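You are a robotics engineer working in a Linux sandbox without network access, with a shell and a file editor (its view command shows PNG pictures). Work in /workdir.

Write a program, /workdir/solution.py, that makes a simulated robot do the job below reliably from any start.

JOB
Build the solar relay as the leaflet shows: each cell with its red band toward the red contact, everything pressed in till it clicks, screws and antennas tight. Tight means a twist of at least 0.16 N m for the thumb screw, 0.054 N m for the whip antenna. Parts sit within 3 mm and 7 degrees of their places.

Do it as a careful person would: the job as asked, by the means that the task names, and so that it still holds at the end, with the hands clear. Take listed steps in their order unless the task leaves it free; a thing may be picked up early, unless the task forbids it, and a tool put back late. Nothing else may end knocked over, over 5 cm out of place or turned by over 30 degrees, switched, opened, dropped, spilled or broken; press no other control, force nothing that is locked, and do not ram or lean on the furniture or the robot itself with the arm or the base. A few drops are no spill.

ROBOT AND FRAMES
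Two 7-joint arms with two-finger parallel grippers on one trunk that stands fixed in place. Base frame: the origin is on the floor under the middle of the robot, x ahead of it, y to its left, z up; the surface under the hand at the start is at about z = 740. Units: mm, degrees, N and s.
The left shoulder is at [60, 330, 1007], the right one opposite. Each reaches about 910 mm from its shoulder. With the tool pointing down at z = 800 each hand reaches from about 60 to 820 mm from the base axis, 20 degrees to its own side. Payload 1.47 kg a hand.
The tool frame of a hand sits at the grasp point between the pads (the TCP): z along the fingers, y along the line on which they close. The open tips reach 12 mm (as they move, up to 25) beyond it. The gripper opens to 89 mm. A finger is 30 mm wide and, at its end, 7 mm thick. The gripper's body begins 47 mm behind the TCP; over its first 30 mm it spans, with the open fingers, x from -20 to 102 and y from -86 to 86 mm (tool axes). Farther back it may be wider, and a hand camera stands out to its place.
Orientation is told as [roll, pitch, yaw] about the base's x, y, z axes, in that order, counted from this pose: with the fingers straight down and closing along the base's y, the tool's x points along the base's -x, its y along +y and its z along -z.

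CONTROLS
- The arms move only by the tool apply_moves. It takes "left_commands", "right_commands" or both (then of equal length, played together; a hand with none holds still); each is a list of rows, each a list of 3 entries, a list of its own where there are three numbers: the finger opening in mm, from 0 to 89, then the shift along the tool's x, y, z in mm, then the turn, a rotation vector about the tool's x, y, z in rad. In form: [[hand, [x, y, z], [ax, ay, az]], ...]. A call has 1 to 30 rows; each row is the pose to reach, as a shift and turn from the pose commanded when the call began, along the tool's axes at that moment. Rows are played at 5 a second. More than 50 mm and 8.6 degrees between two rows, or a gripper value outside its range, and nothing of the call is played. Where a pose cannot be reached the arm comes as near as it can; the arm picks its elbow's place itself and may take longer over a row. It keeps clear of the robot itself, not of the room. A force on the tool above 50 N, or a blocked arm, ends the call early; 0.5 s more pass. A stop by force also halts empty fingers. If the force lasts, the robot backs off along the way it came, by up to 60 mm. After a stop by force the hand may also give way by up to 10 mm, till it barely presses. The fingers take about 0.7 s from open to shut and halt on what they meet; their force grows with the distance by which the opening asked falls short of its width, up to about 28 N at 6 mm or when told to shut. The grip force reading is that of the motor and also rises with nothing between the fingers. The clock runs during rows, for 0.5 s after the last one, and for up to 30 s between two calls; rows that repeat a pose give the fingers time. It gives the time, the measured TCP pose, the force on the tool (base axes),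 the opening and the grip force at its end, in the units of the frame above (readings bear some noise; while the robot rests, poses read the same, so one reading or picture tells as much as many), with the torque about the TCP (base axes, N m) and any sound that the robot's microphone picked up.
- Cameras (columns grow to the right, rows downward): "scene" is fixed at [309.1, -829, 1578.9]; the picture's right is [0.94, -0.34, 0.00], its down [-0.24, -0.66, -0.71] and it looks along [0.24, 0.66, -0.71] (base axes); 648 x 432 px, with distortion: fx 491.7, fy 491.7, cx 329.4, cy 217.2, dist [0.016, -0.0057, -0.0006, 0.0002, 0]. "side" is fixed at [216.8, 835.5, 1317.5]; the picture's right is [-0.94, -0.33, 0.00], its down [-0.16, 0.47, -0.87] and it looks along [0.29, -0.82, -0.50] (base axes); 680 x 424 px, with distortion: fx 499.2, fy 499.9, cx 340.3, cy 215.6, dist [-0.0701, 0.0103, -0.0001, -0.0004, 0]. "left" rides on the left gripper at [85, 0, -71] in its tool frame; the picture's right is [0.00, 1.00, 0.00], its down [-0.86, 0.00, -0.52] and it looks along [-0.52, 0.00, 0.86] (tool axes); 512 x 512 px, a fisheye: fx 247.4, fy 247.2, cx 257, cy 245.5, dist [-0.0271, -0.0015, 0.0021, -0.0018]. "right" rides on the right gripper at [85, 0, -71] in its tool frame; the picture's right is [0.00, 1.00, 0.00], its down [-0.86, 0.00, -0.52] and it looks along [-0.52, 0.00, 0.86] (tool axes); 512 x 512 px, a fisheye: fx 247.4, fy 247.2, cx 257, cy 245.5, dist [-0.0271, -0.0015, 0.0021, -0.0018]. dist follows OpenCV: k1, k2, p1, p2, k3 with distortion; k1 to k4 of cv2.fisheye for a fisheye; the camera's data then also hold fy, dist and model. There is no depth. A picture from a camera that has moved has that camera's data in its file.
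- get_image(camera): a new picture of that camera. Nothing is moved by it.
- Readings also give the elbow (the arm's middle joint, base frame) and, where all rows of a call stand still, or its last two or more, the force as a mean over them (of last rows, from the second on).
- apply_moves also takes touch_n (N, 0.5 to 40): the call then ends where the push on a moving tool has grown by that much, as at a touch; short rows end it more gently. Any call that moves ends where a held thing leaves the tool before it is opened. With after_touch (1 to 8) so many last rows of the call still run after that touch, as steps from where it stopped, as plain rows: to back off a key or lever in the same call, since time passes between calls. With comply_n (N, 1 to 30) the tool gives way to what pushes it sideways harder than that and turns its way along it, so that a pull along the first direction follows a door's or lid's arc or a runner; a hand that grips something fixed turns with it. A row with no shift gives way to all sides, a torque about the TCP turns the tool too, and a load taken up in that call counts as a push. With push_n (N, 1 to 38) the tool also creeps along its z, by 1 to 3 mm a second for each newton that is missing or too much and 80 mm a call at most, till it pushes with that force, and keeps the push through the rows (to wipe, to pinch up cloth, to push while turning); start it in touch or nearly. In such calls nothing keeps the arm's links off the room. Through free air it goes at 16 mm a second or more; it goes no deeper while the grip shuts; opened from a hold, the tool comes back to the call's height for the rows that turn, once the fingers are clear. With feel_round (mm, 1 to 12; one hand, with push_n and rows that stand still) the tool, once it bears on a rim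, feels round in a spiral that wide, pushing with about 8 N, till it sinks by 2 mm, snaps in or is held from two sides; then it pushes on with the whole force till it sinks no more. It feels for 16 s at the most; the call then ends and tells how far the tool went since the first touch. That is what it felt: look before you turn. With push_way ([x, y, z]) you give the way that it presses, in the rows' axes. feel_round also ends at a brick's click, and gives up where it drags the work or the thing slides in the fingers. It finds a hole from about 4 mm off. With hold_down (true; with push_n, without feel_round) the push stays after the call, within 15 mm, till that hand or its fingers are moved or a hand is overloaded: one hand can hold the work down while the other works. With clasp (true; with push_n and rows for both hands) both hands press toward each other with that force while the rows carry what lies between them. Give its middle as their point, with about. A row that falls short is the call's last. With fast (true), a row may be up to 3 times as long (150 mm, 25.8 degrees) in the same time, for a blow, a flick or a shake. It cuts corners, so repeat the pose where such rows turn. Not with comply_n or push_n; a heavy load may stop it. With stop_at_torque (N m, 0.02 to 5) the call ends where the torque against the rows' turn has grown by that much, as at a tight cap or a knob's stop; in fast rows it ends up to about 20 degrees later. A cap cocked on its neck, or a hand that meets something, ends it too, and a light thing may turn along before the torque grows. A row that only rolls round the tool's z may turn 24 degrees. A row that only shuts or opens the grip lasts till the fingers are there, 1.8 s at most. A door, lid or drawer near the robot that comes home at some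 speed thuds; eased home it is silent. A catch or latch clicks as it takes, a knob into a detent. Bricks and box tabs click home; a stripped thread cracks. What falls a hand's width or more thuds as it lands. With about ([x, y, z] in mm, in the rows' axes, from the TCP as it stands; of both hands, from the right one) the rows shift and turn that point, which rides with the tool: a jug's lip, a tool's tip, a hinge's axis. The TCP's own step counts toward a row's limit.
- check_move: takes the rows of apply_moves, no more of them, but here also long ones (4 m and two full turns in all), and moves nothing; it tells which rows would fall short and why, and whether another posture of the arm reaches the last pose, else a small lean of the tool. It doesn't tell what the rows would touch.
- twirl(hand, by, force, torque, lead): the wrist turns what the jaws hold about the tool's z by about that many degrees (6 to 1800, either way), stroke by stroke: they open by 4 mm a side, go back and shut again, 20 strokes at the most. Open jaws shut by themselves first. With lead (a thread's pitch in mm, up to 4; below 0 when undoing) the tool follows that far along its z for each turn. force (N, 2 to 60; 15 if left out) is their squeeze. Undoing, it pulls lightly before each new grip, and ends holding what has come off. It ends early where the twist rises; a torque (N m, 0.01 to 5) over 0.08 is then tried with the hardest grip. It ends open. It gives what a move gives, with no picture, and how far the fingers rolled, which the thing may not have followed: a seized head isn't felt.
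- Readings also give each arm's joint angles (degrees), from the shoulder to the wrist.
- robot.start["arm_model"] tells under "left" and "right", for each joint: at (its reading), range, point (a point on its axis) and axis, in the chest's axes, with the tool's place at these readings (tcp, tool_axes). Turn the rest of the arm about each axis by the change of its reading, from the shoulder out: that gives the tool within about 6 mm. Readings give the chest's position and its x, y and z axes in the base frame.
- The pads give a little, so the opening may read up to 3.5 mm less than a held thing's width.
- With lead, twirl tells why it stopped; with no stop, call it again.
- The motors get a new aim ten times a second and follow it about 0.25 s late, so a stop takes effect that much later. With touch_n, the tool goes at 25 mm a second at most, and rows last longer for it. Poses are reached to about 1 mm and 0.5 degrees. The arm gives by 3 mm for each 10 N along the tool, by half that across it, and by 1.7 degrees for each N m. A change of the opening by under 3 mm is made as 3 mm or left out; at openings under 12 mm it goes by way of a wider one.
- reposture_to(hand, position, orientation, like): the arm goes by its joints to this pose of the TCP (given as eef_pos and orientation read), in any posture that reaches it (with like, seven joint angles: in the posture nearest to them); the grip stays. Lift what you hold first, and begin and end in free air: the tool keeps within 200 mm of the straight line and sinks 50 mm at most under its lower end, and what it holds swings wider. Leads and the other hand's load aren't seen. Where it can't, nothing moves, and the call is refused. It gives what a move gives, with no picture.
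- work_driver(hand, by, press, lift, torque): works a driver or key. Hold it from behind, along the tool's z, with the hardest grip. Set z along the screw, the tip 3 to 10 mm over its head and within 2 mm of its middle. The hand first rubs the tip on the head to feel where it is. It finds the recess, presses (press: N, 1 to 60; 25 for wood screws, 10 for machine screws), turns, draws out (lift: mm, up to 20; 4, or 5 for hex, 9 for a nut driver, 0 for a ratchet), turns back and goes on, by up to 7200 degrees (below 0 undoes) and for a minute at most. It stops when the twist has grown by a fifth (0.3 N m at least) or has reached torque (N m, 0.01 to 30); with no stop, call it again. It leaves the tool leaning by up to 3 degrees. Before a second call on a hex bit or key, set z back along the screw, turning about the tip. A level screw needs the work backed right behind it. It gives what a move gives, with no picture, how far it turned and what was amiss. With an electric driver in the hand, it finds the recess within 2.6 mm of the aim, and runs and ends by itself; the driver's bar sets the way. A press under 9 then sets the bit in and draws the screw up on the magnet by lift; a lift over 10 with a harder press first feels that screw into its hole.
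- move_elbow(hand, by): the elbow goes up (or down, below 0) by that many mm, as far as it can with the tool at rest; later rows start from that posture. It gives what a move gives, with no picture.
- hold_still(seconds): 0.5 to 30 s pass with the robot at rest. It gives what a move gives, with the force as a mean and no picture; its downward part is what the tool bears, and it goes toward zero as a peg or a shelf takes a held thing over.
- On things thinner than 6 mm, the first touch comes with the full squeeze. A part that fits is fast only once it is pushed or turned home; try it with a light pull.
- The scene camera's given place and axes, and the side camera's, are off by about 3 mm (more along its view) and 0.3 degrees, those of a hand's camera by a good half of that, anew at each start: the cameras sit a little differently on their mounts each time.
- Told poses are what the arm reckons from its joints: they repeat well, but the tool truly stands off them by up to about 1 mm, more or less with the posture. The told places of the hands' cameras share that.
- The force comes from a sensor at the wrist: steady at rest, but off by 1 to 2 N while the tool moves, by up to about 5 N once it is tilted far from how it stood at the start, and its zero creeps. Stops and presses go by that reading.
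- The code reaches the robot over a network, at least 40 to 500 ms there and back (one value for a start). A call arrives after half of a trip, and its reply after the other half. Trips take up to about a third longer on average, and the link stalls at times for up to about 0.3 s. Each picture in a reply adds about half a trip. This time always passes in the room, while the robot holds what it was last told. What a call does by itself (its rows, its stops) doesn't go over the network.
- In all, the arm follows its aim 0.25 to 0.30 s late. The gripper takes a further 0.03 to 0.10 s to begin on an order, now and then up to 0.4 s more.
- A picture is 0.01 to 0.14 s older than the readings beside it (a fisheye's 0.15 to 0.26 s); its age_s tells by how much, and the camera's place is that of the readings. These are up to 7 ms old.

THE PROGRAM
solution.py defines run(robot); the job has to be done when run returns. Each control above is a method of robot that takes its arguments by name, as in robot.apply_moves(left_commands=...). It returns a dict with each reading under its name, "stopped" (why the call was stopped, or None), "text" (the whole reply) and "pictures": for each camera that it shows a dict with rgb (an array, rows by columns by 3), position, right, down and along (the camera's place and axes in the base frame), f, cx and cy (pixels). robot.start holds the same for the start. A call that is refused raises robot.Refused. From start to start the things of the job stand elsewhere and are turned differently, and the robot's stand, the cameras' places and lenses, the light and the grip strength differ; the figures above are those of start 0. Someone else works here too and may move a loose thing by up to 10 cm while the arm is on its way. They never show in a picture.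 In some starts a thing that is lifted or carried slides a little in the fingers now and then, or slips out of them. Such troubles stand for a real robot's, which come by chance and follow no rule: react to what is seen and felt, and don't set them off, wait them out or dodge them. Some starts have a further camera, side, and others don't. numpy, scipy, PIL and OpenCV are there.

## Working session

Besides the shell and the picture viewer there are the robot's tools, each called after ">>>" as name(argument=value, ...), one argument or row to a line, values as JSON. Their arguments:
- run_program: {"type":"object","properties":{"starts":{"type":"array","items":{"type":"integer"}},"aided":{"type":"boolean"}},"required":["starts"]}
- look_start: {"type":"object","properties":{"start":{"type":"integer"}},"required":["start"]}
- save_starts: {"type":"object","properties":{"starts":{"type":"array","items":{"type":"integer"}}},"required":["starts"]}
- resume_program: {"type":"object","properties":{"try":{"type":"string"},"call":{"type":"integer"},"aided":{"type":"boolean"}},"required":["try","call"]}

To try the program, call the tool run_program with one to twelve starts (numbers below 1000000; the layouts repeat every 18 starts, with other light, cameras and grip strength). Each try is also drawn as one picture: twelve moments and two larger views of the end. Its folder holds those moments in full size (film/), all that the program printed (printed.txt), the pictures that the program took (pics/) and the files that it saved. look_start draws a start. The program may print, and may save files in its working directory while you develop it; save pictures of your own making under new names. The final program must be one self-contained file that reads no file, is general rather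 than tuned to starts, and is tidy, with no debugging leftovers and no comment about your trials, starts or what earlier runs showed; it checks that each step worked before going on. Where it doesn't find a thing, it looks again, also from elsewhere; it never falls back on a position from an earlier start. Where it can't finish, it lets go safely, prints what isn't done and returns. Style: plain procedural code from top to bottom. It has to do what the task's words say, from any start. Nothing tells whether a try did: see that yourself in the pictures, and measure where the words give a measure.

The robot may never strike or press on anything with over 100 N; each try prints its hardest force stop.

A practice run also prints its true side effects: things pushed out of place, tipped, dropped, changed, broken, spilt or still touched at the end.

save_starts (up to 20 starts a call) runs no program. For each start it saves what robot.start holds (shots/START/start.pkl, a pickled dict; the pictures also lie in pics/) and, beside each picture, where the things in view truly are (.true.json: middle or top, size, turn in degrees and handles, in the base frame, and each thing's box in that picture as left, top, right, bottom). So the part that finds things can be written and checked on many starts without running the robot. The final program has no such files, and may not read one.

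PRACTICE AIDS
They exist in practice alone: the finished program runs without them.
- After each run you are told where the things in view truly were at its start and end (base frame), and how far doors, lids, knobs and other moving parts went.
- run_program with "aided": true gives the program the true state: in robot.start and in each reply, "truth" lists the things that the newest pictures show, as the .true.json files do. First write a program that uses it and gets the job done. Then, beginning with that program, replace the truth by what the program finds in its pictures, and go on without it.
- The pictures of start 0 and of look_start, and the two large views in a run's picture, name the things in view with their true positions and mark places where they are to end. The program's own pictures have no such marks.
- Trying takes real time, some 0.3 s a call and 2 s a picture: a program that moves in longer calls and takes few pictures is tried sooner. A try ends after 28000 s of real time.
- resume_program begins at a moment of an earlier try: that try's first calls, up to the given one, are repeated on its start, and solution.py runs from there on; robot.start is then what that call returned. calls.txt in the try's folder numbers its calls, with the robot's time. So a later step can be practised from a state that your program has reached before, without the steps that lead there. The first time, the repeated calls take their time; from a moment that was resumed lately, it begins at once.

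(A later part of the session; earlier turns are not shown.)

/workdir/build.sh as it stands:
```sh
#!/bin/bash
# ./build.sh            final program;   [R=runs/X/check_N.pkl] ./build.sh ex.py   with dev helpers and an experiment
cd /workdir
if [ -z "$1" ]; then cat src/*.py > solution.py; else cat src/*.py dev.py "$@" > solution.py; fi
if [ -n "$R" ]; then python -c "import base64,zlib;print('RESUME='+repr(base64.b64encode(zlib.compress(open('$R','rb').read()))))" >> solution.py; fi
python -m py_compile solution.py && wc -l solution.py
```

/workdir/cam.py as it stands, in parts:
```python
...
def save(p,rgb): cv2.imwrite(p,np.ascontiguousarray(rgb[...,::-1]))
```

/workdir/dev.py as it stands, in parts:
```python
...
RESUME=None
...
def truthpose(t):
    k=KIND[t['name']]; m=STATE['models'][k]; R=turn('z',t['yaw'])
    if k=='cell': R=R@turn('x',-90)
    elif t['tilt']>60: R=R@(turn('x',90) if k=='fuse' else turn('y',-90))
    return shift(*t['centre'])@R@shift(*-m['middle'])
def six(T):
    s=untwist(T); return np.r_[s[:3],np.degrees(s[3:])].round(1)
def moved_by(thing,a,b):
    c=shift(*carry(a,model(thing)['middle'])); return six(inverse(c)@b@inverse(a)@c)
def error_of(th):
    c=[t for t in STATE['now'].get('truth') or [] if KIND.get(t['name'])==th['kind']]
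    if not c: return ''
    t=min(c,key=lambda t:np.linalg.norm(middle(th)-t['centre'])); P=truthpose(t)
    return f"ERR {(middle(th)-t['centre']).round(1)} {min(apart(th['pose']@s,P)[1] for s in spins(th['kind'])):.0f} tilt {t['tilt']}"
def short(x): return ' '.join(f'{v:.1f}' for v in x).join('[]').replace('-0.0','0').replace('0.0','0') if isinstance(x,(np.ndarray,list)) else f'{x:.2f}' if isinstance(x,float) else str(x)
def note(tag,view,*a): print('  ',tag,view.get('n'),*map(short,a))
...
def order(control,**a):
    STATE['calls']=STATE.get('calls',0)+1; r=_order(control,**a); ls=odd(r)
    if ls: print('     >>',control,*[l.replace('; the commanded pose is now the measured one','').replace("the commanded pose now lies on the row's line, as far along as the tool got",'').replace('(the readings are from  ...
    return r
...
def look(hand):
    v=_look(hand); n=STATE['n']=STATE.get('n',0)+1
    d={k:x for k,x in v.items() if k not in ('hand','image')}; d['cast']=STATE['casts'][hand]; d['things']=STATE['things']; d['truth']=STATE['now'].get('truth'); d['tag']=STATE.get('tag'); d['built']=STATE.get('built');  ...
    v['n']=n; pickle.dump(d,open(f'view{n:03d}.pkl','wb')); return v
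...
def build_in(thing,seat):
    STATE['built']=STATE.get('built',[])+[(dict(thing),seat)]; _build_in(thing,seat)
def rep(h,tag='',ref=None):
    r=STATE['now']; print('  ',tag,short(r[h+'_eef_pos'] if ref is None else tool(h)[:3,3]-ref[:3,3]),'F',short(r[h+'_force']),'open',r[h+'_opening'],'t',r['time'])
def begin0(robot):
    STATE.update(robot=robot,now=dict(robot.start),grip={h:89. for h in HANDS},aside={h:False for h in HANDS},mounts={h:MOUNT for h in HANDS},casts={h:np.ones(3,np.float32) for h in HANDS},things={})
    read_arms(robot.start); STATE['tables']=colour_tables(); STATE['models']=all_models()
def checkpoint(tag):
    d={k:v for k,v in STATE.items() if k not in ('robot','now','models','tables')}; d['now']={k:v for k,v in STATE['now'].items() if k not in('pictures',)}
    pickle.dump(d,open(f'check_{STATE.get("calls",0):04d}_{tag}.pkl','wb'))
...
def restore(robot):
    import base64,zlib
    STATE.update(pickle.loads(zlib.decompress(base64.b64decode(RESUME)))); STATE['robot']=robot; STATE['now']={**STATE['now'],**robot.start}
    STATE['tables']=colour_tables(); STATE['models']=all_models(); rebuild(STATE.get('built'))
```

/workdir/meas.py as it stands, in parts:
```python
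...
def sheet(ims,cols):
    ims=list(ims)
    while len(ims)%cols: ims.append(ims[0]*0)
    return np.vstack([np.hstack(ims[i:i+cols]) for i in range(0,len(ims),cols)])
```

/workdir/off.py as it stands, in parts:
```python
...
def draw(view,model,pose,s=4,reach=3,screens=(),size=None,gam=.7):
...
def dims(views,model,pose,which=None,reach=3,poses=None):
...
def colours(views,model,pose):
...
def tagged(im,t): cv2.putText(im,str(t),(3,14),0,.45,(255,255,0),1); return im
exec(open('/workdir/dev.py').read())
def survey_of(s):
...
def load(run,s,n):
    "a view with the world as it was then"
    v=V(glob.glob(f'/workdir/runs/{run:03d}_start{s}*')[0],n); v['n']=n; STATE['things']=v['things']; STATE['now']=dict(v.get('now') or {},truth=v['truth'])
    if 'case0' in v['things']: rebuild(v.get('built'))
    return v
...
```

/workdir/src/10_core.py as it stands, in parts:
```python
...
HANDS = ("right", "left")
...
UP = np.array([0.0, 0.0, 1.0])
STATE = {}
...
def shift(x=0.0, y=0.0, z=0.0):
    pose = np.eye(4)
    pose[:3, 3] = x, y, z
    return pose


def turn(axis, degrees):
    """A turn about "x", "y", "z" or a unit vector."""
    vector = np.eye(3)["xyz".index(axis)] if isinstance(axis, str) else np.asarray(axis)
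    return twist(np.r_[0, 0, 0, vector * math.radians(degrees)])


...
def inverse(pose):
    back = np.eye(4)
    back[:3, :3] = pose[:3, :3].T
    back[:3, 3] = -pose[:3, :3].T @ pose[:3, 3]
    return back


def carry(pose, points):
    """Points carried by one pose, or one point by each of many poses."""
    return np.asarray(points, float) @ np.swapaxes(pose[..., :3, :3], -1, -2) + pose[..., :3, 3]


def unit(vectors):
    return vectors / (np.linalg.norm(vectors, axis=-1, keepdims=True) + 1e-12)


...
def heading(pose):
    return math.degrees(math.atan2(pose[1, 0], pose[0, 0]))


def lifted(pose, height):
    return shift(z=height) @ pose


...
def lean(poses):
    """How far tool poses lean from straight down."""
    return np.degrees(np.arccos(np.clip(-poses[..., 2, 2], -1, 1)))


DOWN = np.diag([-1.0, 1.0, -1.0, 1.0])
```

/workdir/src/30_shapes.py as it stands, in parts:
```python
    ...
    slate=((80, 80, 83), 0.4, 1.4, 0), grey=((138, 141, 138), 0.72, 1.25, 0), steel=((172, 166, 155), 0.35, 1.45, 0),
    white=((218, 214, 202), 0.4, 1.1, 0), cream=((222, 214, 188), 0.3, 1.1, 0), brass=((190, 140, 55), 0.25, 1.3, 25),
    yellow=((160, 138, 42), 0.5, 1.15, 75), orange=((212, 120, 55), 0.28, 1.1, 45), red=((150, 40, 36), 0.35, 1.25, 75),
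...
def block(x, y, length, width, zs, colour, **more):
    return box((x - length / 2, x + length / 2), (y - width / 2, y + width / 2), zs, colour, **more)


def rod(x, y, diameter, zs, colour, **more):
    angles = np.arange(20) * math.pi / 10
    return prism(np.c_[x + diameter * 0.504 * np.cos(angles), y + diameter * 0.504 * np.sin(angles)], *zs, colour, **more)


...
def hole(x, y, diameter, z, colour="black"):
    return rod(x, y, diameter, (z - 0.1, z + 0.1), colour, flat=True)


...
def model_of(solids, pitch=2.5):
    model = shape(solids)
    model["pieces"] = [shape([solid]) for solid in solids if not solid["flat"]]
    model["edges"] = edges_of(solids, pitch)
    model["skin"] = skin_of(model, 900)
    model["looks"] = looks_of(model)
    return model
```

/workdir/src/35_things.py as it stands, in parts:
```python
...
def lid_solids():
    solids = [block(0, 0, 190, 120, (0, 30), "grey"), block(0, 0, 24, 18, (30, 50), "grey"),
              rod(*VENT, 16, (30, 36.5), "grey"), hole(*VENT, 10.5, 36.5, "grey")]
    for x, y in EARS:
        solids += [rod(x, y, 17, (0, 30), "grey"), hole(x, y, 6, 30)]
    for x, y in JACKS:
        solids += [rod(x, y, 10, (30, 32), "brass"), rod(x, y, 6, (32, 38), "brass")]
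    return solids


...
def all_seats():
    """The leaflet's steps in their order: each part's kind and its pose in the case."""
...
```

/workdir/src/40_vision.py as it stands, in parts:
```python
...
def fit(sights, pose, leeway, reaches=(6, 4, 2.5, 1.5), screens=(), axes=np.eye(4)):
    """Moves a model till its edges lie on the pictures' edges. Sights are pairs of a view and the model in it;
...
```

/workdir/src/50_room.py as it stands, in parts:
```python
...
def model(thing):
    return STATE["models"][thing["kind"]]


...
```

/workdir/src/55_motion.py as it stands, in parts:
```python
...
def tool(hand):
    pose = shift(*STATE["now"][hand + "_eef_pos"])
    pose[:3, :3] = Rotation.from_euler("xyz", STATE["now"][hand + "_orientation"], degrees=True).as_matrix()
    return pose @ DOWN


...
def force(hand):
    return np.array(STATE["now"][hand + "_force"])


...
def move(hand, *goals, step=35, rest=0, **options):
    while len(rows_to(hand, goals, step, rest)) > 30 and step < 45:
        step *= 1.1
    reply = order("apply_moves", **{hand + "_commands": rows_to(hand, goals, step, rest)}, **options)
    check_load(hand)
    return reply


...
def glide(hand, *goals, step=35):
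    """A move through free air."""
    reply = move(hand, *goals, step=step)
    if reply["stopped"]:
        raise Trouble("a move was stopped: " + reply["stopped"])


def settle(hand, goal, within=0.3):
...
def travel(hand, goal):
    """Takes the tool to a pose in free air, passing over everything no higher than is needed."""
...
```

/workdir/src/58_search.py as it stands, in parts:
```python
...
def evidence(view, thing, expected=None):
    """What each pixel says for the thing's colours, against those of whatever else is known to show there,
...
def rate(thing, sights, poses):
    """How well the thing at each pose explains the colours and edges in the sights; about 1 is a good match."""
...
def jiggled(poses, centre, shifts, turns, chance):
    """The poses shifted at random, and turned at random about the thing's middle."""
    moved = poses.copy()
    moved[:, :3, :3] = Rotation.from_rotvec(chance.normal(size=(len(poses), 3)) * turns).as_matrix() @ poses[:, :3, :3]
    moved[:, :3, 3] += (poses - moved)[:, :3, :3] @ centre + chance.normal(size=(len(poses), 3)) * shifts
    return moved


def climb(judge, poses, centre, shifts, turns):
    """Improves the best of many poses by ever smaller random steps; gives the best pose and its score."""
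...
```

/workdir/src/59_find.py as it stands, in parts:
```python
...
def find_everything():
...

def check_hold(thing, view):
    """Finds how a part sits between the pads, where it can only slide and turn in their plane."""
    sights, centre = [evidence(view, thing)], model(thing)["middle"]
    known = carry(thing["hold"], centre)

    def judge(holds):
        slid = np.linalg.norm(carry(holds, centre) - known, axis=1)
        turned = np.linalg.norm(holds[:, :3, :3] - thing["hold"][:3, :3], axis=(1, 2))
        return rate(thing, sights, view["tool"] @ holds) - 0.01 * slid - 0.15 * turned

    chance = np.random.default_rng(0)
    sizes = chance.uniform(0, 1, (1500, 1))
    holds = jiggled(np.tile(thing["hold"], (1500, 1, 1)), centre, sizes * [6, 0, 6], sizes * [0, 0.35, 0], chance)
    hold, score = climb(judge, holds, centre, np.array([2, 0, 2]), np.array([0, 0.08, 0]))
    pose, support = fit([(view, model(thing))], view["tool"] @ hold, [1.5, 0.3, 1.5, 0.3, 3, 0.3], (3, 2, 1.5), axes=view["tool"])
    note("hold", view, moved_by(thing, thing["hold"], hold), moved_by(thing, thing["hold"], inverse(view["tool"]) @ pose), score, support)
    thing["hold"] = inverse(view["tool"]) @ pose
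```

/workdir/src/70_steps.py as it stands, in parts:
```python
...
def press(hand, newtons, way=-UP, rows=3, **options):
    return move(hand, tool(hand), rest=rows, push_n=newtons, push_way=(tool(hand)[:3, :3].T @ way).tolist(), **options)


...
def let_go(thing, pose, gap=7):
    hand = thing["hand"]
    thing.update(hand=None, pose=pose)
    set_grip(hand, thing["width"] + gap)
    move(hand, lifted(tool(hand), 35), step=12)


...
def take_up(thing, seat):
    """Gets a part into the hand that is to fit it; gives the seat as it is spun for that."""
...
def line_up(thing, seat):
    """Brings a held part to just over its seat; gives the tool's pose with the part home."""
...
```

```bash
cd /workdir; cat > t9.py <<'E'
from off import *
for s,ns in ((0,range(34,50)),(9,range(18,34))):
    vs=[load(12,s,n) for n in ns]
    t=[t for v in vs for t in v['truth'] if t['name']=='relay lid'][0]; print(t)
    P=truthpose(t); m=model_of(lid_solids(),1.5)
    vs=[v for v in vs if np.linalg.norm(v['camera'][:3,3]-P[:3,3])<300]
    P,sup=fit([(v,m) for v in vs],P,[2,2,.01,.01,.01,2]); print(P[:3,3],heading(P),sup,len(vs))
    dims(vs,m,P); colours(vs,m,P)
    if s==9: save(sheet([draw(v,m,P,size=600) for v in vs[:2]],2),'a') if False else cv2.imwrite('v/a.png',np.hstack([draw(v,m,P,size=700) for v in vs[:2]])[...,::-1])
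E
export OMP_NUM_THREADS=1 OPENBLAS_NUM_THREADS=1; python t9.py | cut -c1-200
```

```text
Traceback (most recent call last):
  File "/workdir/t9.py", line 3, in <module>
    vs=[load(12,s,n) for n in ns]
        ~~~~^^^^^^^^
  File "/workdir/off.py", line 83, in load
    v=V(glob.glob(f'/workdir/runs/{run:03d}_start{s}*')[0],n); v['n']=n; STATE['things']=v['things']; STATE['now']=dict(v.get('now') or {},truth=v['truth'])
  File "/workdir/off.py", line 64, in V
    d=pickle.load(open(glob.glob(f'/workdir/runs/{run:03d}_*/view{n:03d}.pkl')[0],'rb')) if isinstance(run,int) else pickle.load(open(f'{run}/view{n:03d}.pkl','rb'))
                                                                                                                                 ~~~~^^^^^^^^^^^^^^^^^^^^^^^^^^^^^^^
FileNotFoundError: [Errno 2] No such file or directory: '/workdir/runs/012_start0/view048.pkl'
```

View /workdir/v/a.png

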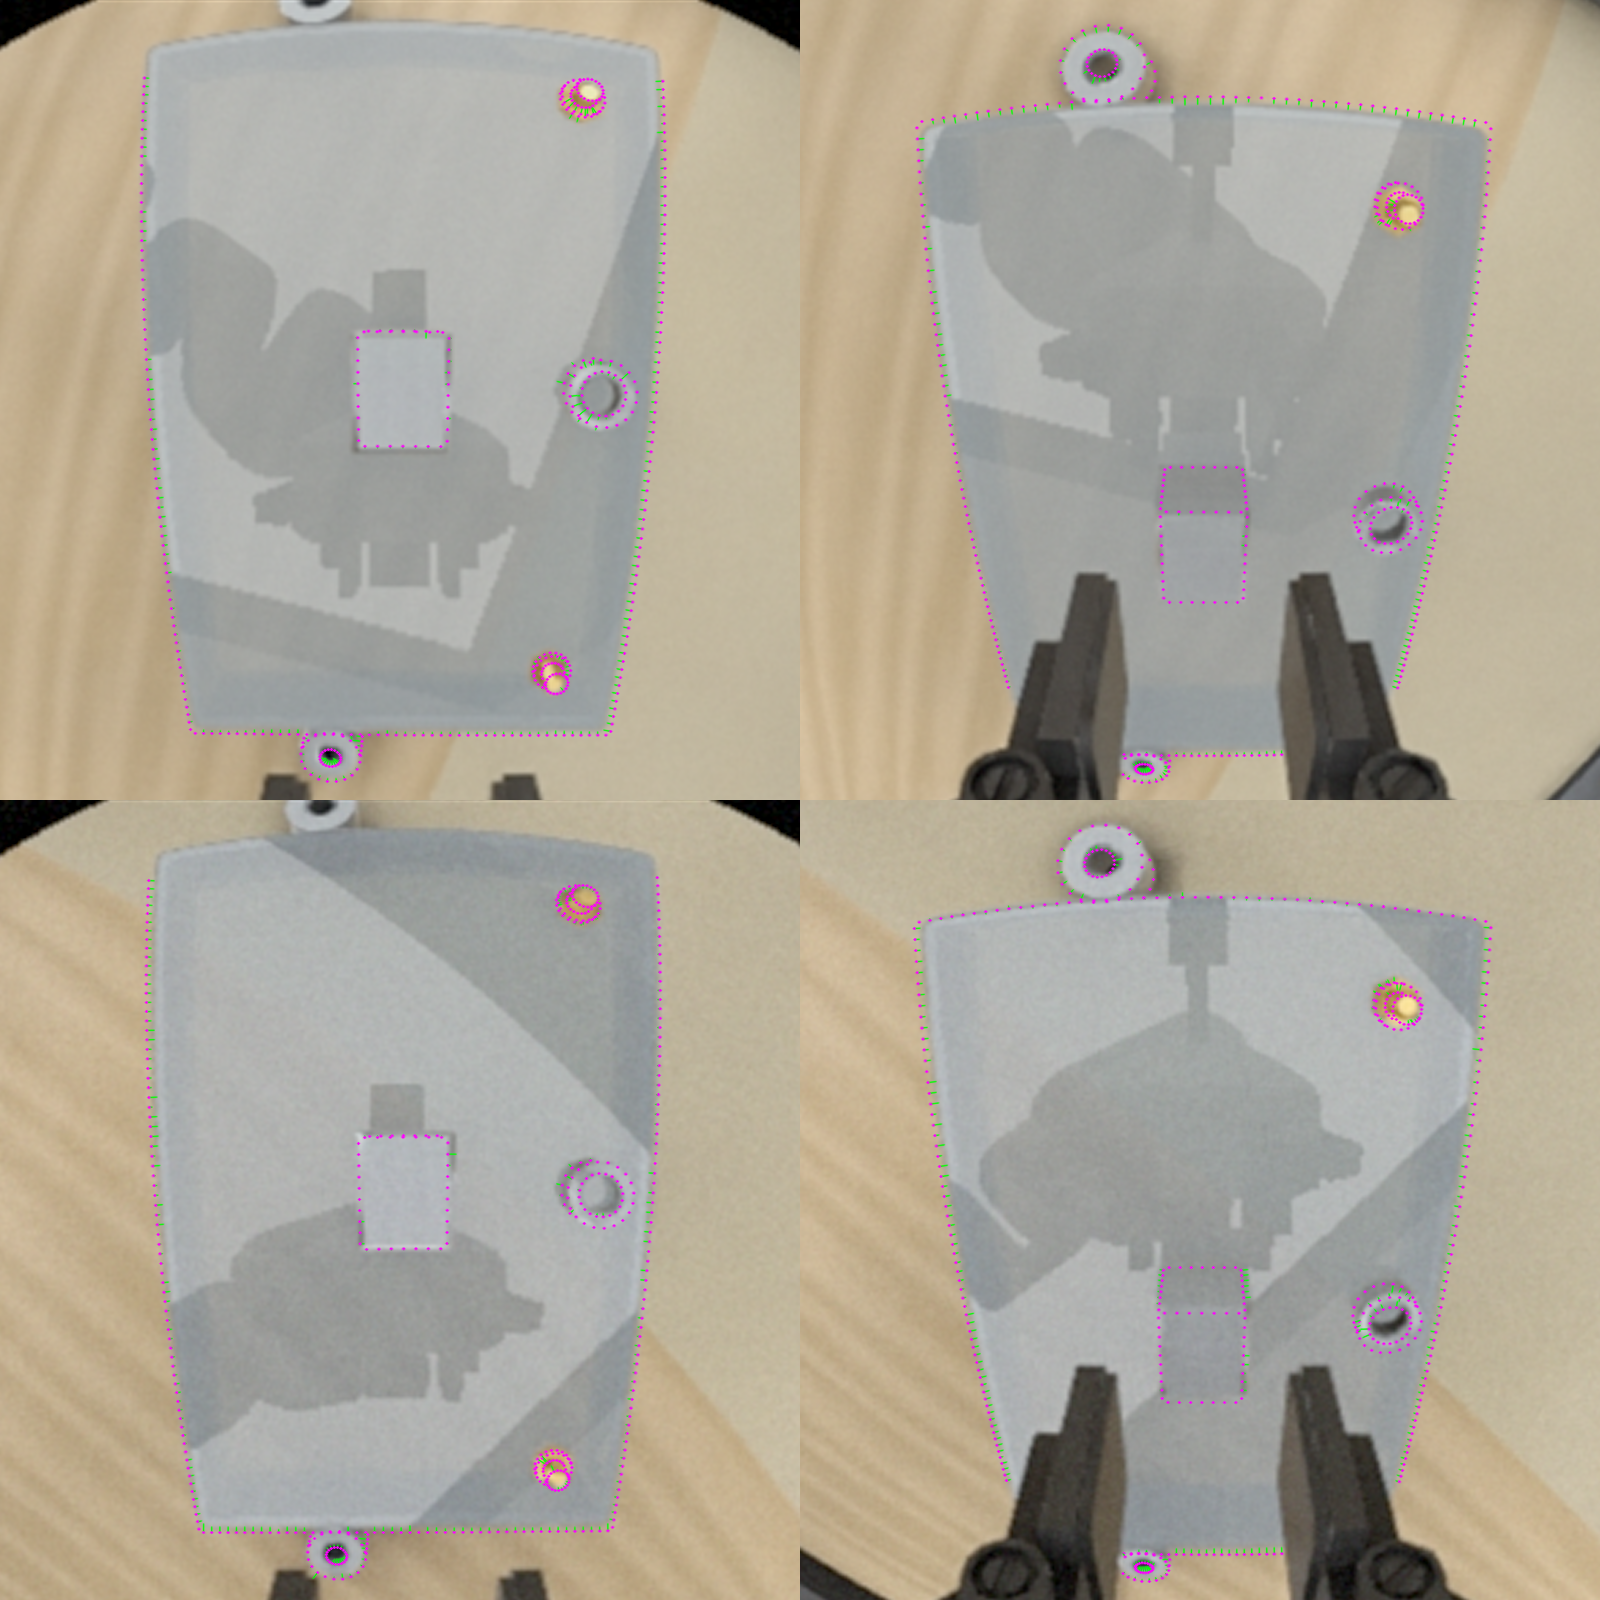

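```bash
cd /workdir; sed -i 's/range(34,50)/range(34,48)/; /if s==9/d' t9.py; export OMP_NUM_THREADS=1 OPENBLAS_NUM_THREADS=1; python t9.py | cut -c1-200
```

```text
{'name': 'relay lid', 'centre': [442.0, -395.0, 765.0], 'size': [222.0, 120.0, 50.0], 'yaw': -138.0, 'tilt': 0, 'foot_top_z': [740.0, 790.0]}
[ 441.44683596 -395.17249016  739.99396808] -138.1803214016571 0.48139211494011747 8
 0 grey   mid   -0.4    0.3 size 188.9 118.9 z   0.0  29.8 | d [ 0.2  0.8  0.  -1.  -0.3 -0.2] w 876
 1 grey   mid    0.4   -0.1 size  24.1  18.9 z  30.0  49.6 | d [ 0.4 -0.6  0.   0.5  0.3 -0.4] w 61
 2 grey   mid    0.1   45.1 size  15.9  15.6 z  30.0  36.7 | d [ 0.2  0.4  0.  -0.  -0.1  0.2] w 40
 3 grey   mid   -0.0   44.8 size  10.4  10.1 z  36.4  36.6 | d [ 0.1  0.   0.  -0.1 -0.4 -0. ] w 13
 4 grey   mid -103.0  -20.1 size  16.5  17.0 z   0.0  30.0 | d [ 0.3  0.   0.  -0.4 -0.1 -0. ] w 69
 5 black  mid -102.8  -20.3 size   6.1   6.8 z  29.9  30.1 | d [ 0.1 -0.6  0.   0.2  0.1 -0. ] w 40
 6 grey   mid  102.8  -20.2 size  16.8  16.6 z   0.0  30.2 | d [-0.1  0.1  0.  -0.4 -0.5  0.2] w 107
 7 black  mid  102.4  -19.9 size   5.1   5.7 z  29.9  30.1 | d [-0.1  0.2  0.  -1.1 -0.1  0. ] w 88
 8 brass  mid  -74.1   40.0 size  10.3  10.4 z  30.1  31.0 | d [-0.2 -0.1  0.1 -0.   0.2 -1. ] w 43
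 9 brass  mid  -74.1   40.0 size   5.8   6.1 z  32.4  37.8 | d [ 0.   0.   0.4 -0.2  0.  -0.2] w 22
10 brass  mid   74.0   39.9 size  10.2   9.9 z  30.1  31.8 | d [-0.1  0.   0.1  0.  -0.2 -0.2] w 11
11 brass  mid   74.0   40.1 size   5.5   5.7 z  32.2  37.8 | d [ 0.3  0.3  0.2 -0.3 -0.1 -0.2] w 8
    grey 2263 [[118, 122, 122], [138, 140, 136], [155, 159, 158]] fit 0.79
    black 8 [[19, 21, 20], [52, 50, 42], [61, 56, 48]] fit 0.78
    brass 20 [[149, 123, 72], [179, 153, 99], [216, 179, 104]] fit 0.24
{'name': 'relay lid', 'centre': [408.0, -407.0, 765.0], 'size': [222.0, 120.0, 50.0], 'yaw': -74.0, 'tilt': 0, 'foot_top_z': [740.0, 790.0]}
[ 406.77401763 -406.8327766   739.99524926] -73.55601219926923 0.47590853731255556 4
 0 grey   mid   -0.1    0.4 size 188.7 118.6 z   0.0  30.1 | d [ 0.6  1.1  0.  -0.7 -0.3  0.1] w 467
 1 grey   mid   -0.6    0.2 size  24.7  17.5 z  30.1  50.2 | d [-1.   0.4  0.1 -0.3 -0.   0.2] w 26
 2 grey   mid    0.2   45.1 size  15.7  15.5 z  30.2  36.5 | d [ 0.4  0.4  0.2 -0.  -0.2  0. ] w 23
 3 grey   mid   -0.0   44.9 size  10.8  10.3 z  36.4  36.6 | d [-0.1  0.1  0.   0.1 -0.2  0. ] w 7
 4 grey   mid -102.7  -19.6 size  16.5  16.6 z   0.0  29.8 | d [ 0.6  0.6  0.  -0.   0.1 -0.2] w 35
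 5 black  mid -103.0  -19.6 size   6.3   6.5 z  29.9  30.0 | d [-0.1  0.1  0.   0.1  0.6 -0.1] w 19
 6 grey   mid  102.9  -19.6 size  17.1  16.3 z  -0.0  29.8 | d [-0.   0.8 -0.  -0.1 -0.  -0.2] w 46
 7 black  mid  102.5  -19.6 size   4.4   5.1 z  29.9  29.6 | d [ 0.3  0.9  0.  -1.3 -0.  -0.5] w 44
 8 brass  mid  -73.8   39.9 size  10.4  10.3 z  29.9  31.7 | d [ 0.1 -0.2 -0.1  0.4  0.1 -0.3] w 9
 9 brass  mid  -73.9   40.1 size   5.8   5.6 z  32.3  37.8 | d [ 0.2  0.4  0.3 -0.  -0.1 -0.2] w 8
10 brass  mid   73.8   40.3 size  10.0   9.7 z  30.6  31.4 | d [-0.1  0.5  0.6 -0.2  0.1 -0.6] w 15
11 brass  mid   74.0   40.0 size   5.8   6.1 z  32.1  37.9 | d [ 0.1 -0.   0.1 -0.2 -0.  -0.1] w 4
    grey 1130 [[122, 127, 126], [133, 135, 131], [159, 160, 155]] fit 0.79
    black 4 [[17, 18, 21], [43, 40, 36], [68, 59, 46]] fit 0.58
    brass 10 [[151, 120, 63], [190, 163, 108], [227, 224, 161]] fit 0.21
```

```bash
cd /workdir; python - <<'E'
p='src/35_things.py'; s=open(p).read()
s=s.replace('solids = [block(0, 0, 190, 120, (0, 30), "grey")','solids = [block(0, 0, 188.8, 118.8, (0, 30), "grey")').replace('rod(x, y, 17, (0, 30), "grey"), hole(x, y, 6, 30)','rod(x, y, 16.7, (0, 30), "grey"), hole(x, y, 6, 30)')
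open(p,'w').write(s)
p='src/30_shapes.py'; s=open(p).read()
s=s.replace('brass=((190, 140, 55), 0.25, 1.3, 25)','brass=((190, 140, 55), 0.25, 1.3, 60)')
open(p,'w').write(s)
p='src/59_find.py'; s=open(p).read()
i=s.index('def check_hold')
s=s[:i]+'''def check_hold(thing, view):
    """Finds how a part sits between the pads. It tends to slide down in them; any other change must be plain to see."""
    sights, centre = [evidence(view, thing, view["tool"] @ thing["hold"])], model(thing)["middle"]
    known = carry(thing["hold"], centre)
    downhill = turn("y", math.degrees(math.atan2(-view["tool"][2, 0], -view["tool"][2, 2])))

    def judge(holds):
        across, _, down = ((carry(holds, centre) - known) @ downhill[:3, :3]).T
        turned = np.degrees(np.linalg.norm(holds[:, :3, :3] - thing["hold"][:3, :3], axis=(1, 2))) / math.sqrt(2)
        return (rate(thing, sights, view["tool"] @ holds) - 0.05 * np.abs(across) - 0.02 * turned
                - np.maximum(0.005 * down, -0.04 * down))

    chance = np.random.default_rng(0)
    sizes = chance.uniform(0, 1, (1500, 1))
    holds = jiggled(np.tile(thing["hold"], (1500, 1, 1)), centre, sizes * [6, 0, 6], sizes * [0, 0.35, 0], chance)
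    tumbled, best = climb(judge, holds, centre, np.array([2, 0, 2]), np.array([0, 0.08, 0]))
    holds = np.array([shift(*(length * downhill[:3, 2])) @ thing["hold"] for length in np.arange(-2, 14, 0.5)])
    scores = judge(holds)
    hold, loose = (tumbled, 1) if best > scores.max() + 0.06 else (holds[scores.argmax()], 0.03)
    pose, support = fit([(view, model(thing))], view["tool"] @ hold, [loose, 0.1, 1, 0.01, 2 * loose, 0.01], (3, 2, 1.5),
                        axes=view["tool"] @ downhill)
    note("hold", view, moved_by(thing, thing["hold"], inverse(view["tool"]) @ pose), scores.max(), best, support, error_of(dict(thing, pose=pose)))
    thing["hold"] = inverse(view["tool"]) @ pose
'''
open(p,'w').write(s)
E
cat > t9.py <<'E'
from off import *
for s,ns in ((0,(19,22,27,28,29,30,31,32)),(9,(15,16))):
    for n in ns:
        v=load(12,s,n); th=[t for t in STATE['things'].values() if t['hand']][0]
        print('   before',error_of(dict(th,pose=v['tool']@th['hold'])),round(float(lean(v['tool']))))
        check_hold(th,v)
E
export OMP_NUM_THREADS=1 OPENBLAS_NUM_THREADS=1; python t9.py | cut -c1-200
```

```text
   before ERR [ 0.6 -0.  -0.3] 180 tilt 121 49
   hold 19 [-1.1 0 0.9 0 0 0] 1.23 1.25 0.55 ERR [ 0.5 -0.  -1.7] 180 tilt 121
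   before ERR [-0.3  0.   0. ] 180 tilt 123 1
   hold 22 [0 0 0.9 0 0 0] 0.51 0.54 0.31 ERR [-0.3 -0.  -0.9] 180 tilt 123
   before ERR [-71.8  42.1  67.5] 180 tilt 33 10
   hold 27 [0.3 0 1.1 0 7.8 0] -0.67 -0.55 0.04 ERR [-71.7  42.1  66.4] 172 tilt 33
   before ERR [-0.6 41.4 40.4] 180 tilt 33 10
   hold 28 [0.1 0 0.5 0 0 0] -0.73 -0.67 0.01 ERR [-0.6 41.4 39.9] 180 tilt 33
   before ERR [ 18.3 -66.2  65.5] 149 tilt 33 35
   hold 29 [0 0 0 0 0 0] -0.89 -0.84 0.00 ERR [ 18.3 -66.2  65.5] 149 tilt 33
   before ERR [-0.7  1.3 37.1] 149 tilt 33 35
   hold 30 [-3.7 0 8.7 0 -6.6 0] -0.07 0.11 0.22 ERR [-1.2  3.1 27.8] 153 tilt 33
   before ERR [-0.3  0.5 -0.1] 1 tilt 1 0
   hold 31 [0 0 -0.7 0 0 0] 0.84 0.87 0.44 ERR [-0.3  0.5  0.7] 1 tilt 1
   before ERR [ 0.   0.3 -0. ] 0 tilt 2 1
   hold 32 [0 0 0.5 0 0 0] 0.59 0.61 0.51 ERR [ 0.   0.3 -0.6] 0 tilt 2
   before ERR [ 0.6  0.1 -0.3] 0 tilt 0 0
   hold 15 [-0.1 0 0.5 0 0.8 0] 0.69 0.75 0.50 ERR [ 0.6  0.  -0.8] 1 tilt 0
   before ERR [ 0.8 -0.7 -0.4] 0 tilt 3 3
   hold 16 [0.1 0 -0.4 0 -1.6 0] 0.66 0.74 0.42 ERR [ 0.8 -0.7 -0. ] 2 tilt 3
```

```bash
cd /workdir; grep -n "" runs/012_start0/printed.txt | cut -c1-170 | sed -n 20,62p
```

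```text
20:   put [0.1 0 0.6] F [-0.1 -0.1 0.1] open 32.1 t 192.6
21:radio0 right cost 66.1 lean 1 w 32 STOP t 195.6 call 84
22:   found 23 [19.6 0.3 -2.8 0.2 59.1 -0.4] ERR [-0.4  0.3  0.3] 180 tilt 180
23:radio0 right cost 68.3 lean 10 w 9 STOP t 205.9 call 90
24:   found 25 [-0.2 -0.4 0 0.1 -0.1 0.1] ERR [-0.6 -0.2  0.3] 180 tilt 180
25:   down [0.1 0.5 -0.6] F [0.1 0.1 0.2] open 20.9 t 226.4
26:   shut [0 0.5 -0.6] F [0.1 0.1 0.1] open 9.2 t 227.8
27:TROUBLE reposture_to was refused: it found no way there; nothing moved
28:radio0 right cost 68.3 lean 10 w 9 STOP t 231.1 call 102
29:   found 27 [1.3 -41.7 0.9 -144.0 -19.9 6.6] ERR [-0.4  0.2  0.2] 35 tilt 33
30:radio0 right cost 1.9 lean 35 w 16  t 243.7 call 107
31:   found 29 [-0.2 0.3 0 0 0 -0.5] ERR [-0.5  0.4  0.2] 35 tilt 33
32:   down [0.5 -0.7 -0.5] F [0 -0.1 0] open 28.0 t 262.2
33:   shut [0.2 -0.3 -0.5] F [-0.1 0.4 -0.2] open 16.0 t 263.7
34:   hold 31 [-0.2 0 -0.3 0 0.2 0] [-0.4 0 -0.1 0 0.8 0] 0.80 0.48
35:   case 31 [-0.8 0.1 0.6 0.1 0.2 -0.1] 1.40 0.62
36:   hold 32 [0 0 -1.6 0 -12.4 0] [0 0 -1.4 0 -13.2 0] 0.65 0.50
37:   case 32 [0 0 -0.3 0.1 -0.1 0.1] 1.38 0.58
38:   over [0.1 0.5 10] F [0.3 0.2 0.1] open 16.0 t 278.0
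39:     >> apply_moves stopped in row 4 (right hand): the force on the tool changed by as much as was asked; 
40:   touch [0.7 0.3 9.6] F [0.4 0.6 -0.2] open 16.0 t 279.8
41:     >> apply_moves the right tool went since the first touch: [0.0, 0.2, -0.5]
42:   felt [1.0 0.4 7.3] F [-3.4 -1.4 9.1] open 16.0 t 297.4
43:   still [1.0 0.4 7.3] F [-3.4 -1.3 8.9] open 16.0 t 299.5
44:lid0 right cost 0.3 lean 1 w 18  t 303.4 call 132
45:TROUBLE the lid is not where it was
46:lid0 right cost 0.3 lean 0 w 18  t 323.4 call 141
47:TROUBLE the lid is not where it was
48:lid0 right cost 0.3 lean 0 w 18  t 342.1 call 150
49:TROUBLE the lid is not where it was
50:lid0 right cost 0.2 lean 0 w 18  t 362.9 call 159
51:TROUBLE the lid is not where it was
```

```bash
cd /workdir; sed -i 's/best > scores.max() + 0.06/best > scores.max() + 0.12/' src/59_find.py
cat > ex.py <<'E'
def run(robot):
    if RESUME: restore(robot)
    else: begin0(robot); find_everything()
    seats=all_seats()
    for number in (0,1):
        kind,seat=seats[number]; thing=STATE['things'][kind+'0']
        seat2=take_up(thing,seat); hand=thing['hand']; goal=line_up(thing,seat2)
        C=STATE['things']['case0']['pose']
        for dx,dy in [(0,0),(1,0),(-1,0),(0,1),(0,-1),(2,0),(-2,0),(0,2),(0,-2)][:9 if number==0 else 0]:
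            g=shift(*(C[:3,:3]@[dx,dy,0]))@goal
            glide(hand,lifted(g,12),step=5); settle(hand,lifted(g,11),0.2)
            move(hand,lifted(g,4),step=1.5,touch_n=2); a=six(inverse(C)@shift(*(tool(hand)[:3,3]-goal[:3,3]))@C)[:3]
            press(hand,12); b=six(inverse(C)@shift(*(tool(hand)[:3,3]-goal[:3,3]))@C)[:3]
            print((dx,dy),'touch',short(a),'12N',short(b),'F',short(force(hand)@C[:3,:3]))
            glide(hand,lifted(tool(hand),6),step=3)
        settle(hand,lifted(goal,11),0.2)
        move(hand,goal,step=1.5,touch_n=2); rep(hand,'touch',goal)
        for n in (10,20,28,36):
            r=press(hand,n,**(dict(comply_n=2) if number==0 else {})); rep(hand,f'{n}N',goal); print('      ',short(six(inverse(goal)@tool(hand))[3:]),r.get('heard'))
        print([k for k in r if not k.startswith(HANDS)])
        let_go(thing,C@seat); look(hand); print(error_of(thing)); build_in(thing,seat)
    checkpoint('end')
E
python - <<'E'
p='/workdir/dev.py'; s=open(p).read()
s=s.replace("""    if ls: print('     >>',control,""","""    ls=[l for l in ls if 'changed by as much as was asked' not in l]
    if ls: print('     >>',control,""")
open(p,'w').write(s)
E
R=runs/012_start9/check_0026_radio0.pkl ./build.sh ex.py; sed -n 24,29p runs/012_start9/calls.txt | cut -c1-150
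```

```text
1877 solution.py
24 38.0 s get_image
25 39.9 s reposture_to
26 40.6 s get_image
27 71.5 s apply_moves
28 74.4 s reposture_to
29 75.1 s get_image
```

>>> resume_program(
  try="012_start9",
  call=26,
  aided=true,
)

```text
start 9: the program ran to its end; ended at 207 s after 125 calls; force stops 0; side effects: relay position is still touched; picture: runs/013_start9/film.png
truly, at the start (base frame, mm): relay case middle [504.0, -182.0, 758.0], turned 179.0 degrees; drying capsule middle [650.0, -61.0, 755.0], turned 59.0 degrees; drying capsule middle [706.0, -198.0, 755.0], turned 18.0 degrees; relay lid middle [408.0, -407.0, 765.0], turned -74.0 degrees; radio module middle [689.0, 184.0, 749.0], turned 56.0 degrees; position module middle [780.0, 151.0, 749.0], turned 106.0 degrees; charger module middle [756.0, 86.0, 750.0], turned 26.0 degrees; sensor module middle [605.0, 290.0, 750.0], turned -95.0 degrees; lithium cell middle [703.0, -40.0, 749.0], turned -150.0 degrees; lithium cell middle [575.0, 220.0, 753.0], turned -169.0 degrees; fuse middle [436.0, -79.0, 743.0], turned -81.0 degrees; cell keeper middle [545.0, -51.0, 746.0], turned -174.0 degrees; cell keeper middle [446.0, 263.0, 746.0], turned 62.0 degrees; thumb screw middle [730.0, -272.0, 751.0], turned 20.0 degrees; thumb screw middle [724.0, -577.0, 751.0], turned -103.0 degrees; vent cap middle [643.0, -284.0, 749.0], turned 86.0 degrees
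truly, at the end (base frame, mm): relay case middle [502.0, -179.0, 766.0], turned 179.0 degrees; drying capsule middle [650.0, -61.0, 755.0], turned 59.0 degrees; drying capsule middle [706.0, -198.0, 755.0], turned 18.0 degrees; relay lid middle [408.0, -407.0, 765.0], turned -74.0 degrees; radio module middle [479.0, -204.0, 769.0], turned 179.0 degrees; position module middle [435.0, -203.0, 770.0], turned 179.0 degrees; charger module middle [756.0, 86.0, 750.0], turned 26.0 degrees; sensor module middle [605.0, 290.0, 750.0], turned -95.0 degrees; lithium cell middle [703.0, -40.0, 749.0], turned -150.0 degrees; lithium cell middle [575.0, 220.0, 753.0], turned -169.0 degrees; fuse middle [436.0, -79.0, 743.0], turned -81.0 degrees; cell keeper middle [545.0, -51.0, 746.0], turned -174.0 degrees; cell keeper middle [446.0, 263.0, 746.0], turned 62.0 degrees; thumb screw middle [730.0, -272.0, 751.0], turned 20.0 degrees; thumb screw middle [724.0, -577.0, 751.0], turned -103.0 degrees; vent cap middle [643.0, -284.0, 749.0], turned 86.0 degrees
6 0 0 0] 0.73 0.77 0.43 ERR [ 0.7 -0.6  1.5] 1 tilt 0
   case 15 [-1.3 0.4 1.9 0.1 -0.1 0] 1.32 0.65
   hold 16 [0 0 0.2 0 0 0] 0.69 0.71 0.49 ERR [0.8 0.1 0.6] 1 tilt 0
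   case 16 [0.3 -0.3 -0.5 0 -0.2 -0.1] 1.31 0.55
   over [0.9 0.3 10.5] F [-0.1 0.5 -0.3] open 16.1 t 72.9
(0, 0) touch [-0.1 -0.3 7.2] 12N [0 0 5.3] F [5.4 -6.5 11.7]
(1, 0) touch [0.2 0 6.8] 12N [0.3 -0.2 5.5] F [2.5 -6.1 11.7]
(-1, 0) touch [-1.5 0.5 6.5] 12N [-1.5 1.0 6.4] F [4.0 -4.3 12.3]
(0, 1) touch [-0.2 0.3 7.0] 12N [-0.5 0.6 5.5] F [4.6 -8.3 12.3]
(0, -1) touch [-0.3 -0.1 7.4] 12N [-0.6 -0.2 5.0] F [5.4 -6.2 13.3]
(2, 0) touch [0.1 -0.4 6.5] 12N [0.3 -0.4 5.4] F [0.6 -4.8 10.9]
(-2, 0) touch [-2.6 -0.7 6.9] 12N [-3.6 1.1 6.9] F [2.4 -2.9 11.8]
(0, 2) touch [-0.5 2.9 7.0] 12N [-1.4 4.0 6.9] F [3.0 -3.3 12.8]
(0, -2) touch [-0.1 -1.1 7.0] 12N [0.2 -0.7 5.4] F [5.9 -3.8 12.3]
   touch [0.5 0.3 7.1] F [-0.9 0.5 0.2] open 16.1 t 148.7
   10N [0.1 0 5.3] F [-3.5 4.8 9.2] open 16.1 t 150.1
       [-0.3 -0.2 0] None
   20N [0 0.5 4.4] F [-3.6 5.2 19.2] open 16.1 t 151.6
       [-0.8 -0.6 0] None
   28N [0 1.0 2.9] F [-2.5 3.0 25.6] open 16.1 t 153.0
       [-1.2 -1.2 0] None
     >> apply_moves heard: snap
   36N [-0.4 1.1 -0.9] F [-1.2 1.7 32.2] open 16.1 t 154.5
       [-1.4 -1.5 0] snap
['stopped', 'text', 'time', 'chest position', 'chest axes', 'heard', 'truth', 'pictures']
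ERR [ 3.5 -2.   0.7] 0 tilt 1
position0 left cost 3.0 lean 10 w 17  t 157.2 call 119
   found 18 [0.4 0.5 0 0 0 -0.2] ERR [0.5 1.3 0.3] 1 tilt 0
   down [0.1 -0.5 0.3] F [-0.6 0.4 -0.2] open 29.2 t 177.8
   shut [0 -0.6 0.1] F [-0.7 0.3 -0.1] open 16.8 t 178.9
   hold 20 [-0.6 0 -0.1 0 -2.1 0] 0.54 0.78 0.34 ERR [ 0.1  1.7 -0.1] 2 tilt 0
   case 20 [2.6 -2.5 -1.0 0.1 -0.1 -1.0] 1.30 0.54
   hold 21 [0.1 0 0.6 0 0 0] 0.34 0.43 0.31 ERR [ 0.5  1.5 -1.1] 0 tilt 2
   case 21 [0.1 -0.1 -0.3 0.2 -0.1 -0.1] 1.27 0.50
   over [-0.5 1.2 9.5] F [-0.9 0.4 -0.3] open 16.8 t 192.4
   touch [0.2 0.6 7.5] F [-0.7 0.6 0.5] open 16.8 t 196.6
   10N [0.2 0.5 5.5] F [-5.3 6.7 10.7] open 16.8 t 198.0
       [0.2 -0.2 -0.4] None
   20N [0.1 0.4 4.8] F [-7.8 10.9 20.1] open 16.8 t 199.5
       [0.3 -0.2 -0.4] None
   28N [0 -0.2 2.8] F [-9.9 13.8 26.8] open 16.8 t 200.9
       [0.4 -0.2 -0.4] None
     >> apply_moves heard: snap
   36N [0.6 -1.2 -2.3] F [-11.8 16.3 34.6] open 16.8 t 202.4
       [0.4 0 -0.4] snap
['stopped', 'text', 'time', 'chest position', 'chest axes', 'heard', 'truth', 'pictures']
ERR [  0.4  -0.7 -12.3] 1 tilt 6
```

```bash
cd /workdir; cat > ex.py <<'E'
def raw(hand,d,n=1,rest=0):
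    v=tool(hand)[:3,:3].T@np.array(d,float)
    order('apply_moves',**{hand+'_commands':[[STATE['grip'][hand],(v*(k+1)/n).tolist(),[0,0,0]] for k in range(n)]+[[STATE['grip'][hand],v.tolist(),[0,0,0]]]*rest})
def run(robot):
    restore(robot); hand='left'
    g=shift(480,-205,830)@turn('z',90)@DOWN
    travel(hand,g); p0=tool(hand)[:3,3]; print(short(p0-g[:3,3]))
    rad=unit((p0-STATE['arms'][hand]['point'][0])*[1,1,0]); A=np.array([rad,np.cross(UP,rad),UP])
    def seq(tag,ds,**k):
        out=[];c=np.zeros(3); p0=tool(hand)[:3,3]
        for d in ds:
            raw(hand,np.array(d)@A,**k); c+=d; out.append(short(A@(tool(hand)[:3,3]-p0)-c))
        print(tag,*out)
    seq('still',[(0,0,0)]*3)
    seq('down2',[(0,0,-2)]*5); seq('up2',[(0,0,2)]*5)
    seq('tan.3',[(0,.3,0)]*6+[(0,-.3,0)]*8); seq('rad.3',[(.3,0,0)]*6+[(-.3,0,0)]*8)
    seq('down2rest',[(0,0,-2)]*5,rest=3); seq('tan1',[(0,1,0),(0,1,0),(0,-1,0),(0,-1,0)],rest=3)
    seq('down10',[(0,0,-10),(0,0,10)]*2,n=4)
E
R=runs/012_start9/check_0026_radio0.pkl ./build.sh ex.py; tail -8 runs/013_start9/calls.txt | cut -c1-150
```

```text
1873 solution.py
144 196.6 s apply_moves
145 198.0 s apply_moves
146 199.5 s apply_moves
147 200.9 s apply_moves
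148 202.4 s apply_moves
149 204.3 s apply_moves
150 206.2 s apply_moves
151 206.8 s get_image
```

>>> resume_program(
  try="012_start9",
  call=26,
  aided=true,
)

```text
start 9: the program ran to its end; ended at 101 s after 55 calls; force stops 0; side effects: none; picture: runs/014_start9/film.png
truly, at the start (base frame, mm): relay case middle [504.0, -182.0, 758.0], turned 179.0 degrees; drying capsule middle [650.0, -61.0, 755.0], turned 59.0 degrees; drying capsule middle [706.0, -198.0, 755.0], turned 18.0 degrees; relay lid middle [408.0, -407.0, 765.0], turned -74.0 degrees; radio module middle [689.0, 184.0, 749.0], turned 56.0 degrees; position module middle [780.0, 151.0, 749.0], turned 106.0 degrees; charger module middle [756.0, 86.0, 750.0], turned 26.0 degrees; sensor module middle [605.0, 290.0, 750.0], turned -95.0 degrees; lithium cell middle [703.0, -40.0, 749.0], turned -150.0 degrees; lithium cell middle [575.0, 220.0, 753.0], turned -169.0 degrees; fuse middle [436.0, -79.0, 743.0], turned -81.0 degrees; cell keeper middle [545.0, -51.0, 746.0], turned -174.0 degrees; cell keeper middle [446.0, 263.0, 746.0], turned 62.0 degrees; thumb screw middle [730.0, -272.0, 751.0], turned 20.0 degrees; thumb screw middle [724.0, -577.0, 751.0], turned -103.0 degrees; vent cap middle [643.0, -284.0, 749.0], turned 86.0 degrees
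truly, at the end (base frame, mm): relay case middle [504.0, -182.0, 758.0], turned 179.0 degrees; drying capsule middle [650.0, -61.0, 755.0], turned 59.0 degrees; drying capsule middle [706.0, -198.0, 755.0], turned 18.0 degrees; relay lid middle [408.0, -407.0, 765.0], turned -74.0 degrees; radio module middle [689.0, 184.0, 749.0], turned 56.0 degrees; position module middle [780.0, 151.0, 749.0], turned 106.0 degrees; charger module middle [756.0, 86.0, 750.0], turned 26.0 degrees; sensor module middle [605.0, 290.0, 750.0], turned -95.0 degrees; lithium cell middle [703.0, -40.0, 749.0], turned -150.0 degrees; lithium cell middle [575.0, 220.0, 753.0], turned -169.0 degrees; fuse middle [436.0, -79.0, 743.0], turned -81.0 degrees; cell keeper middle [545.0, -51.0, 746.0], turned -174.0 degrees; cell keeper middle [446.0, 263.0, 746.0], turned 62.0 degrees; thumb screw middle [730.0, -272.0, 751.0], turned 20.0 degrees; thumb screw middle [724.0, -577.0, 751.0], turned -103.0 degrees; vent cap middle [643.0, -284.0, 749.0], turned 86.0 degrees
[-0.4 -0.2 -0.6]
still [-0.2 0 1.1] [-0.2 0 1.1] [-0.2 0 1.1]
down2 [0.1 0.2 -0.5] [-0.2 0.3 -0.4] [0.1 0 -0.7] [0.4 0 -0.6] [0.1 0.1 -0.6]
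up2 [0.5 0.1 0.5] [0.3 0 0.1] [0.2 -0.2 -0.3] [0.3 0 -0.3] [0.3 -0.1 -0.4]
tan.3 [-0.3 0.6 0.1] [-0.2 0.2 0.2] [-0.3 -0.2 0.2] [-0.3 -0.5 0.2] [-0.6 0.3 -0.1] [-0.6 -0.2 0] [-0.6 0.1 0] [-0.6 0.4 0] [-0.1 -0.2 0.4] [-0.1 0.2 0.4] [-0.1 0.5 0.5] [-0.1 0.8 0.5] [0.3 0.2 0.6] [0.2 0.6 0.4]
rad.3 [-0.3 0 0.1] [-0.6 0 0.1] [-0.9 0 0.1] [-0.5 0.4 0.1] [-0.8 0.3 0.1] [-1.1 0.3 0.1] [-0.8 0.3 0.1] [-0.5 0.3 0.1] [-0.2 0.3 0.1] [-0.5 -0.1 -0.1] [-0.3 0 0] [0 0 0] [0.3 0 0] [-0.4 -0.6 -0.3]
down2rest [0 0 0.3] [0.1 0.2 0.4] [0.1 -0.1 0.3] [0.1 0.1 0.4] [0.1 0 0.4]
tan1 [0.6 0.4 0.2] [0.3 0.2 0.2] [0.3 0.3 0.3] [0.1 -0.1 0.2]
down10 [0.2 0.1 -0.3] [-0.5 0.2 0] [0.2 0.5 -0.4] [-0.1 0.3 -0.3]
```

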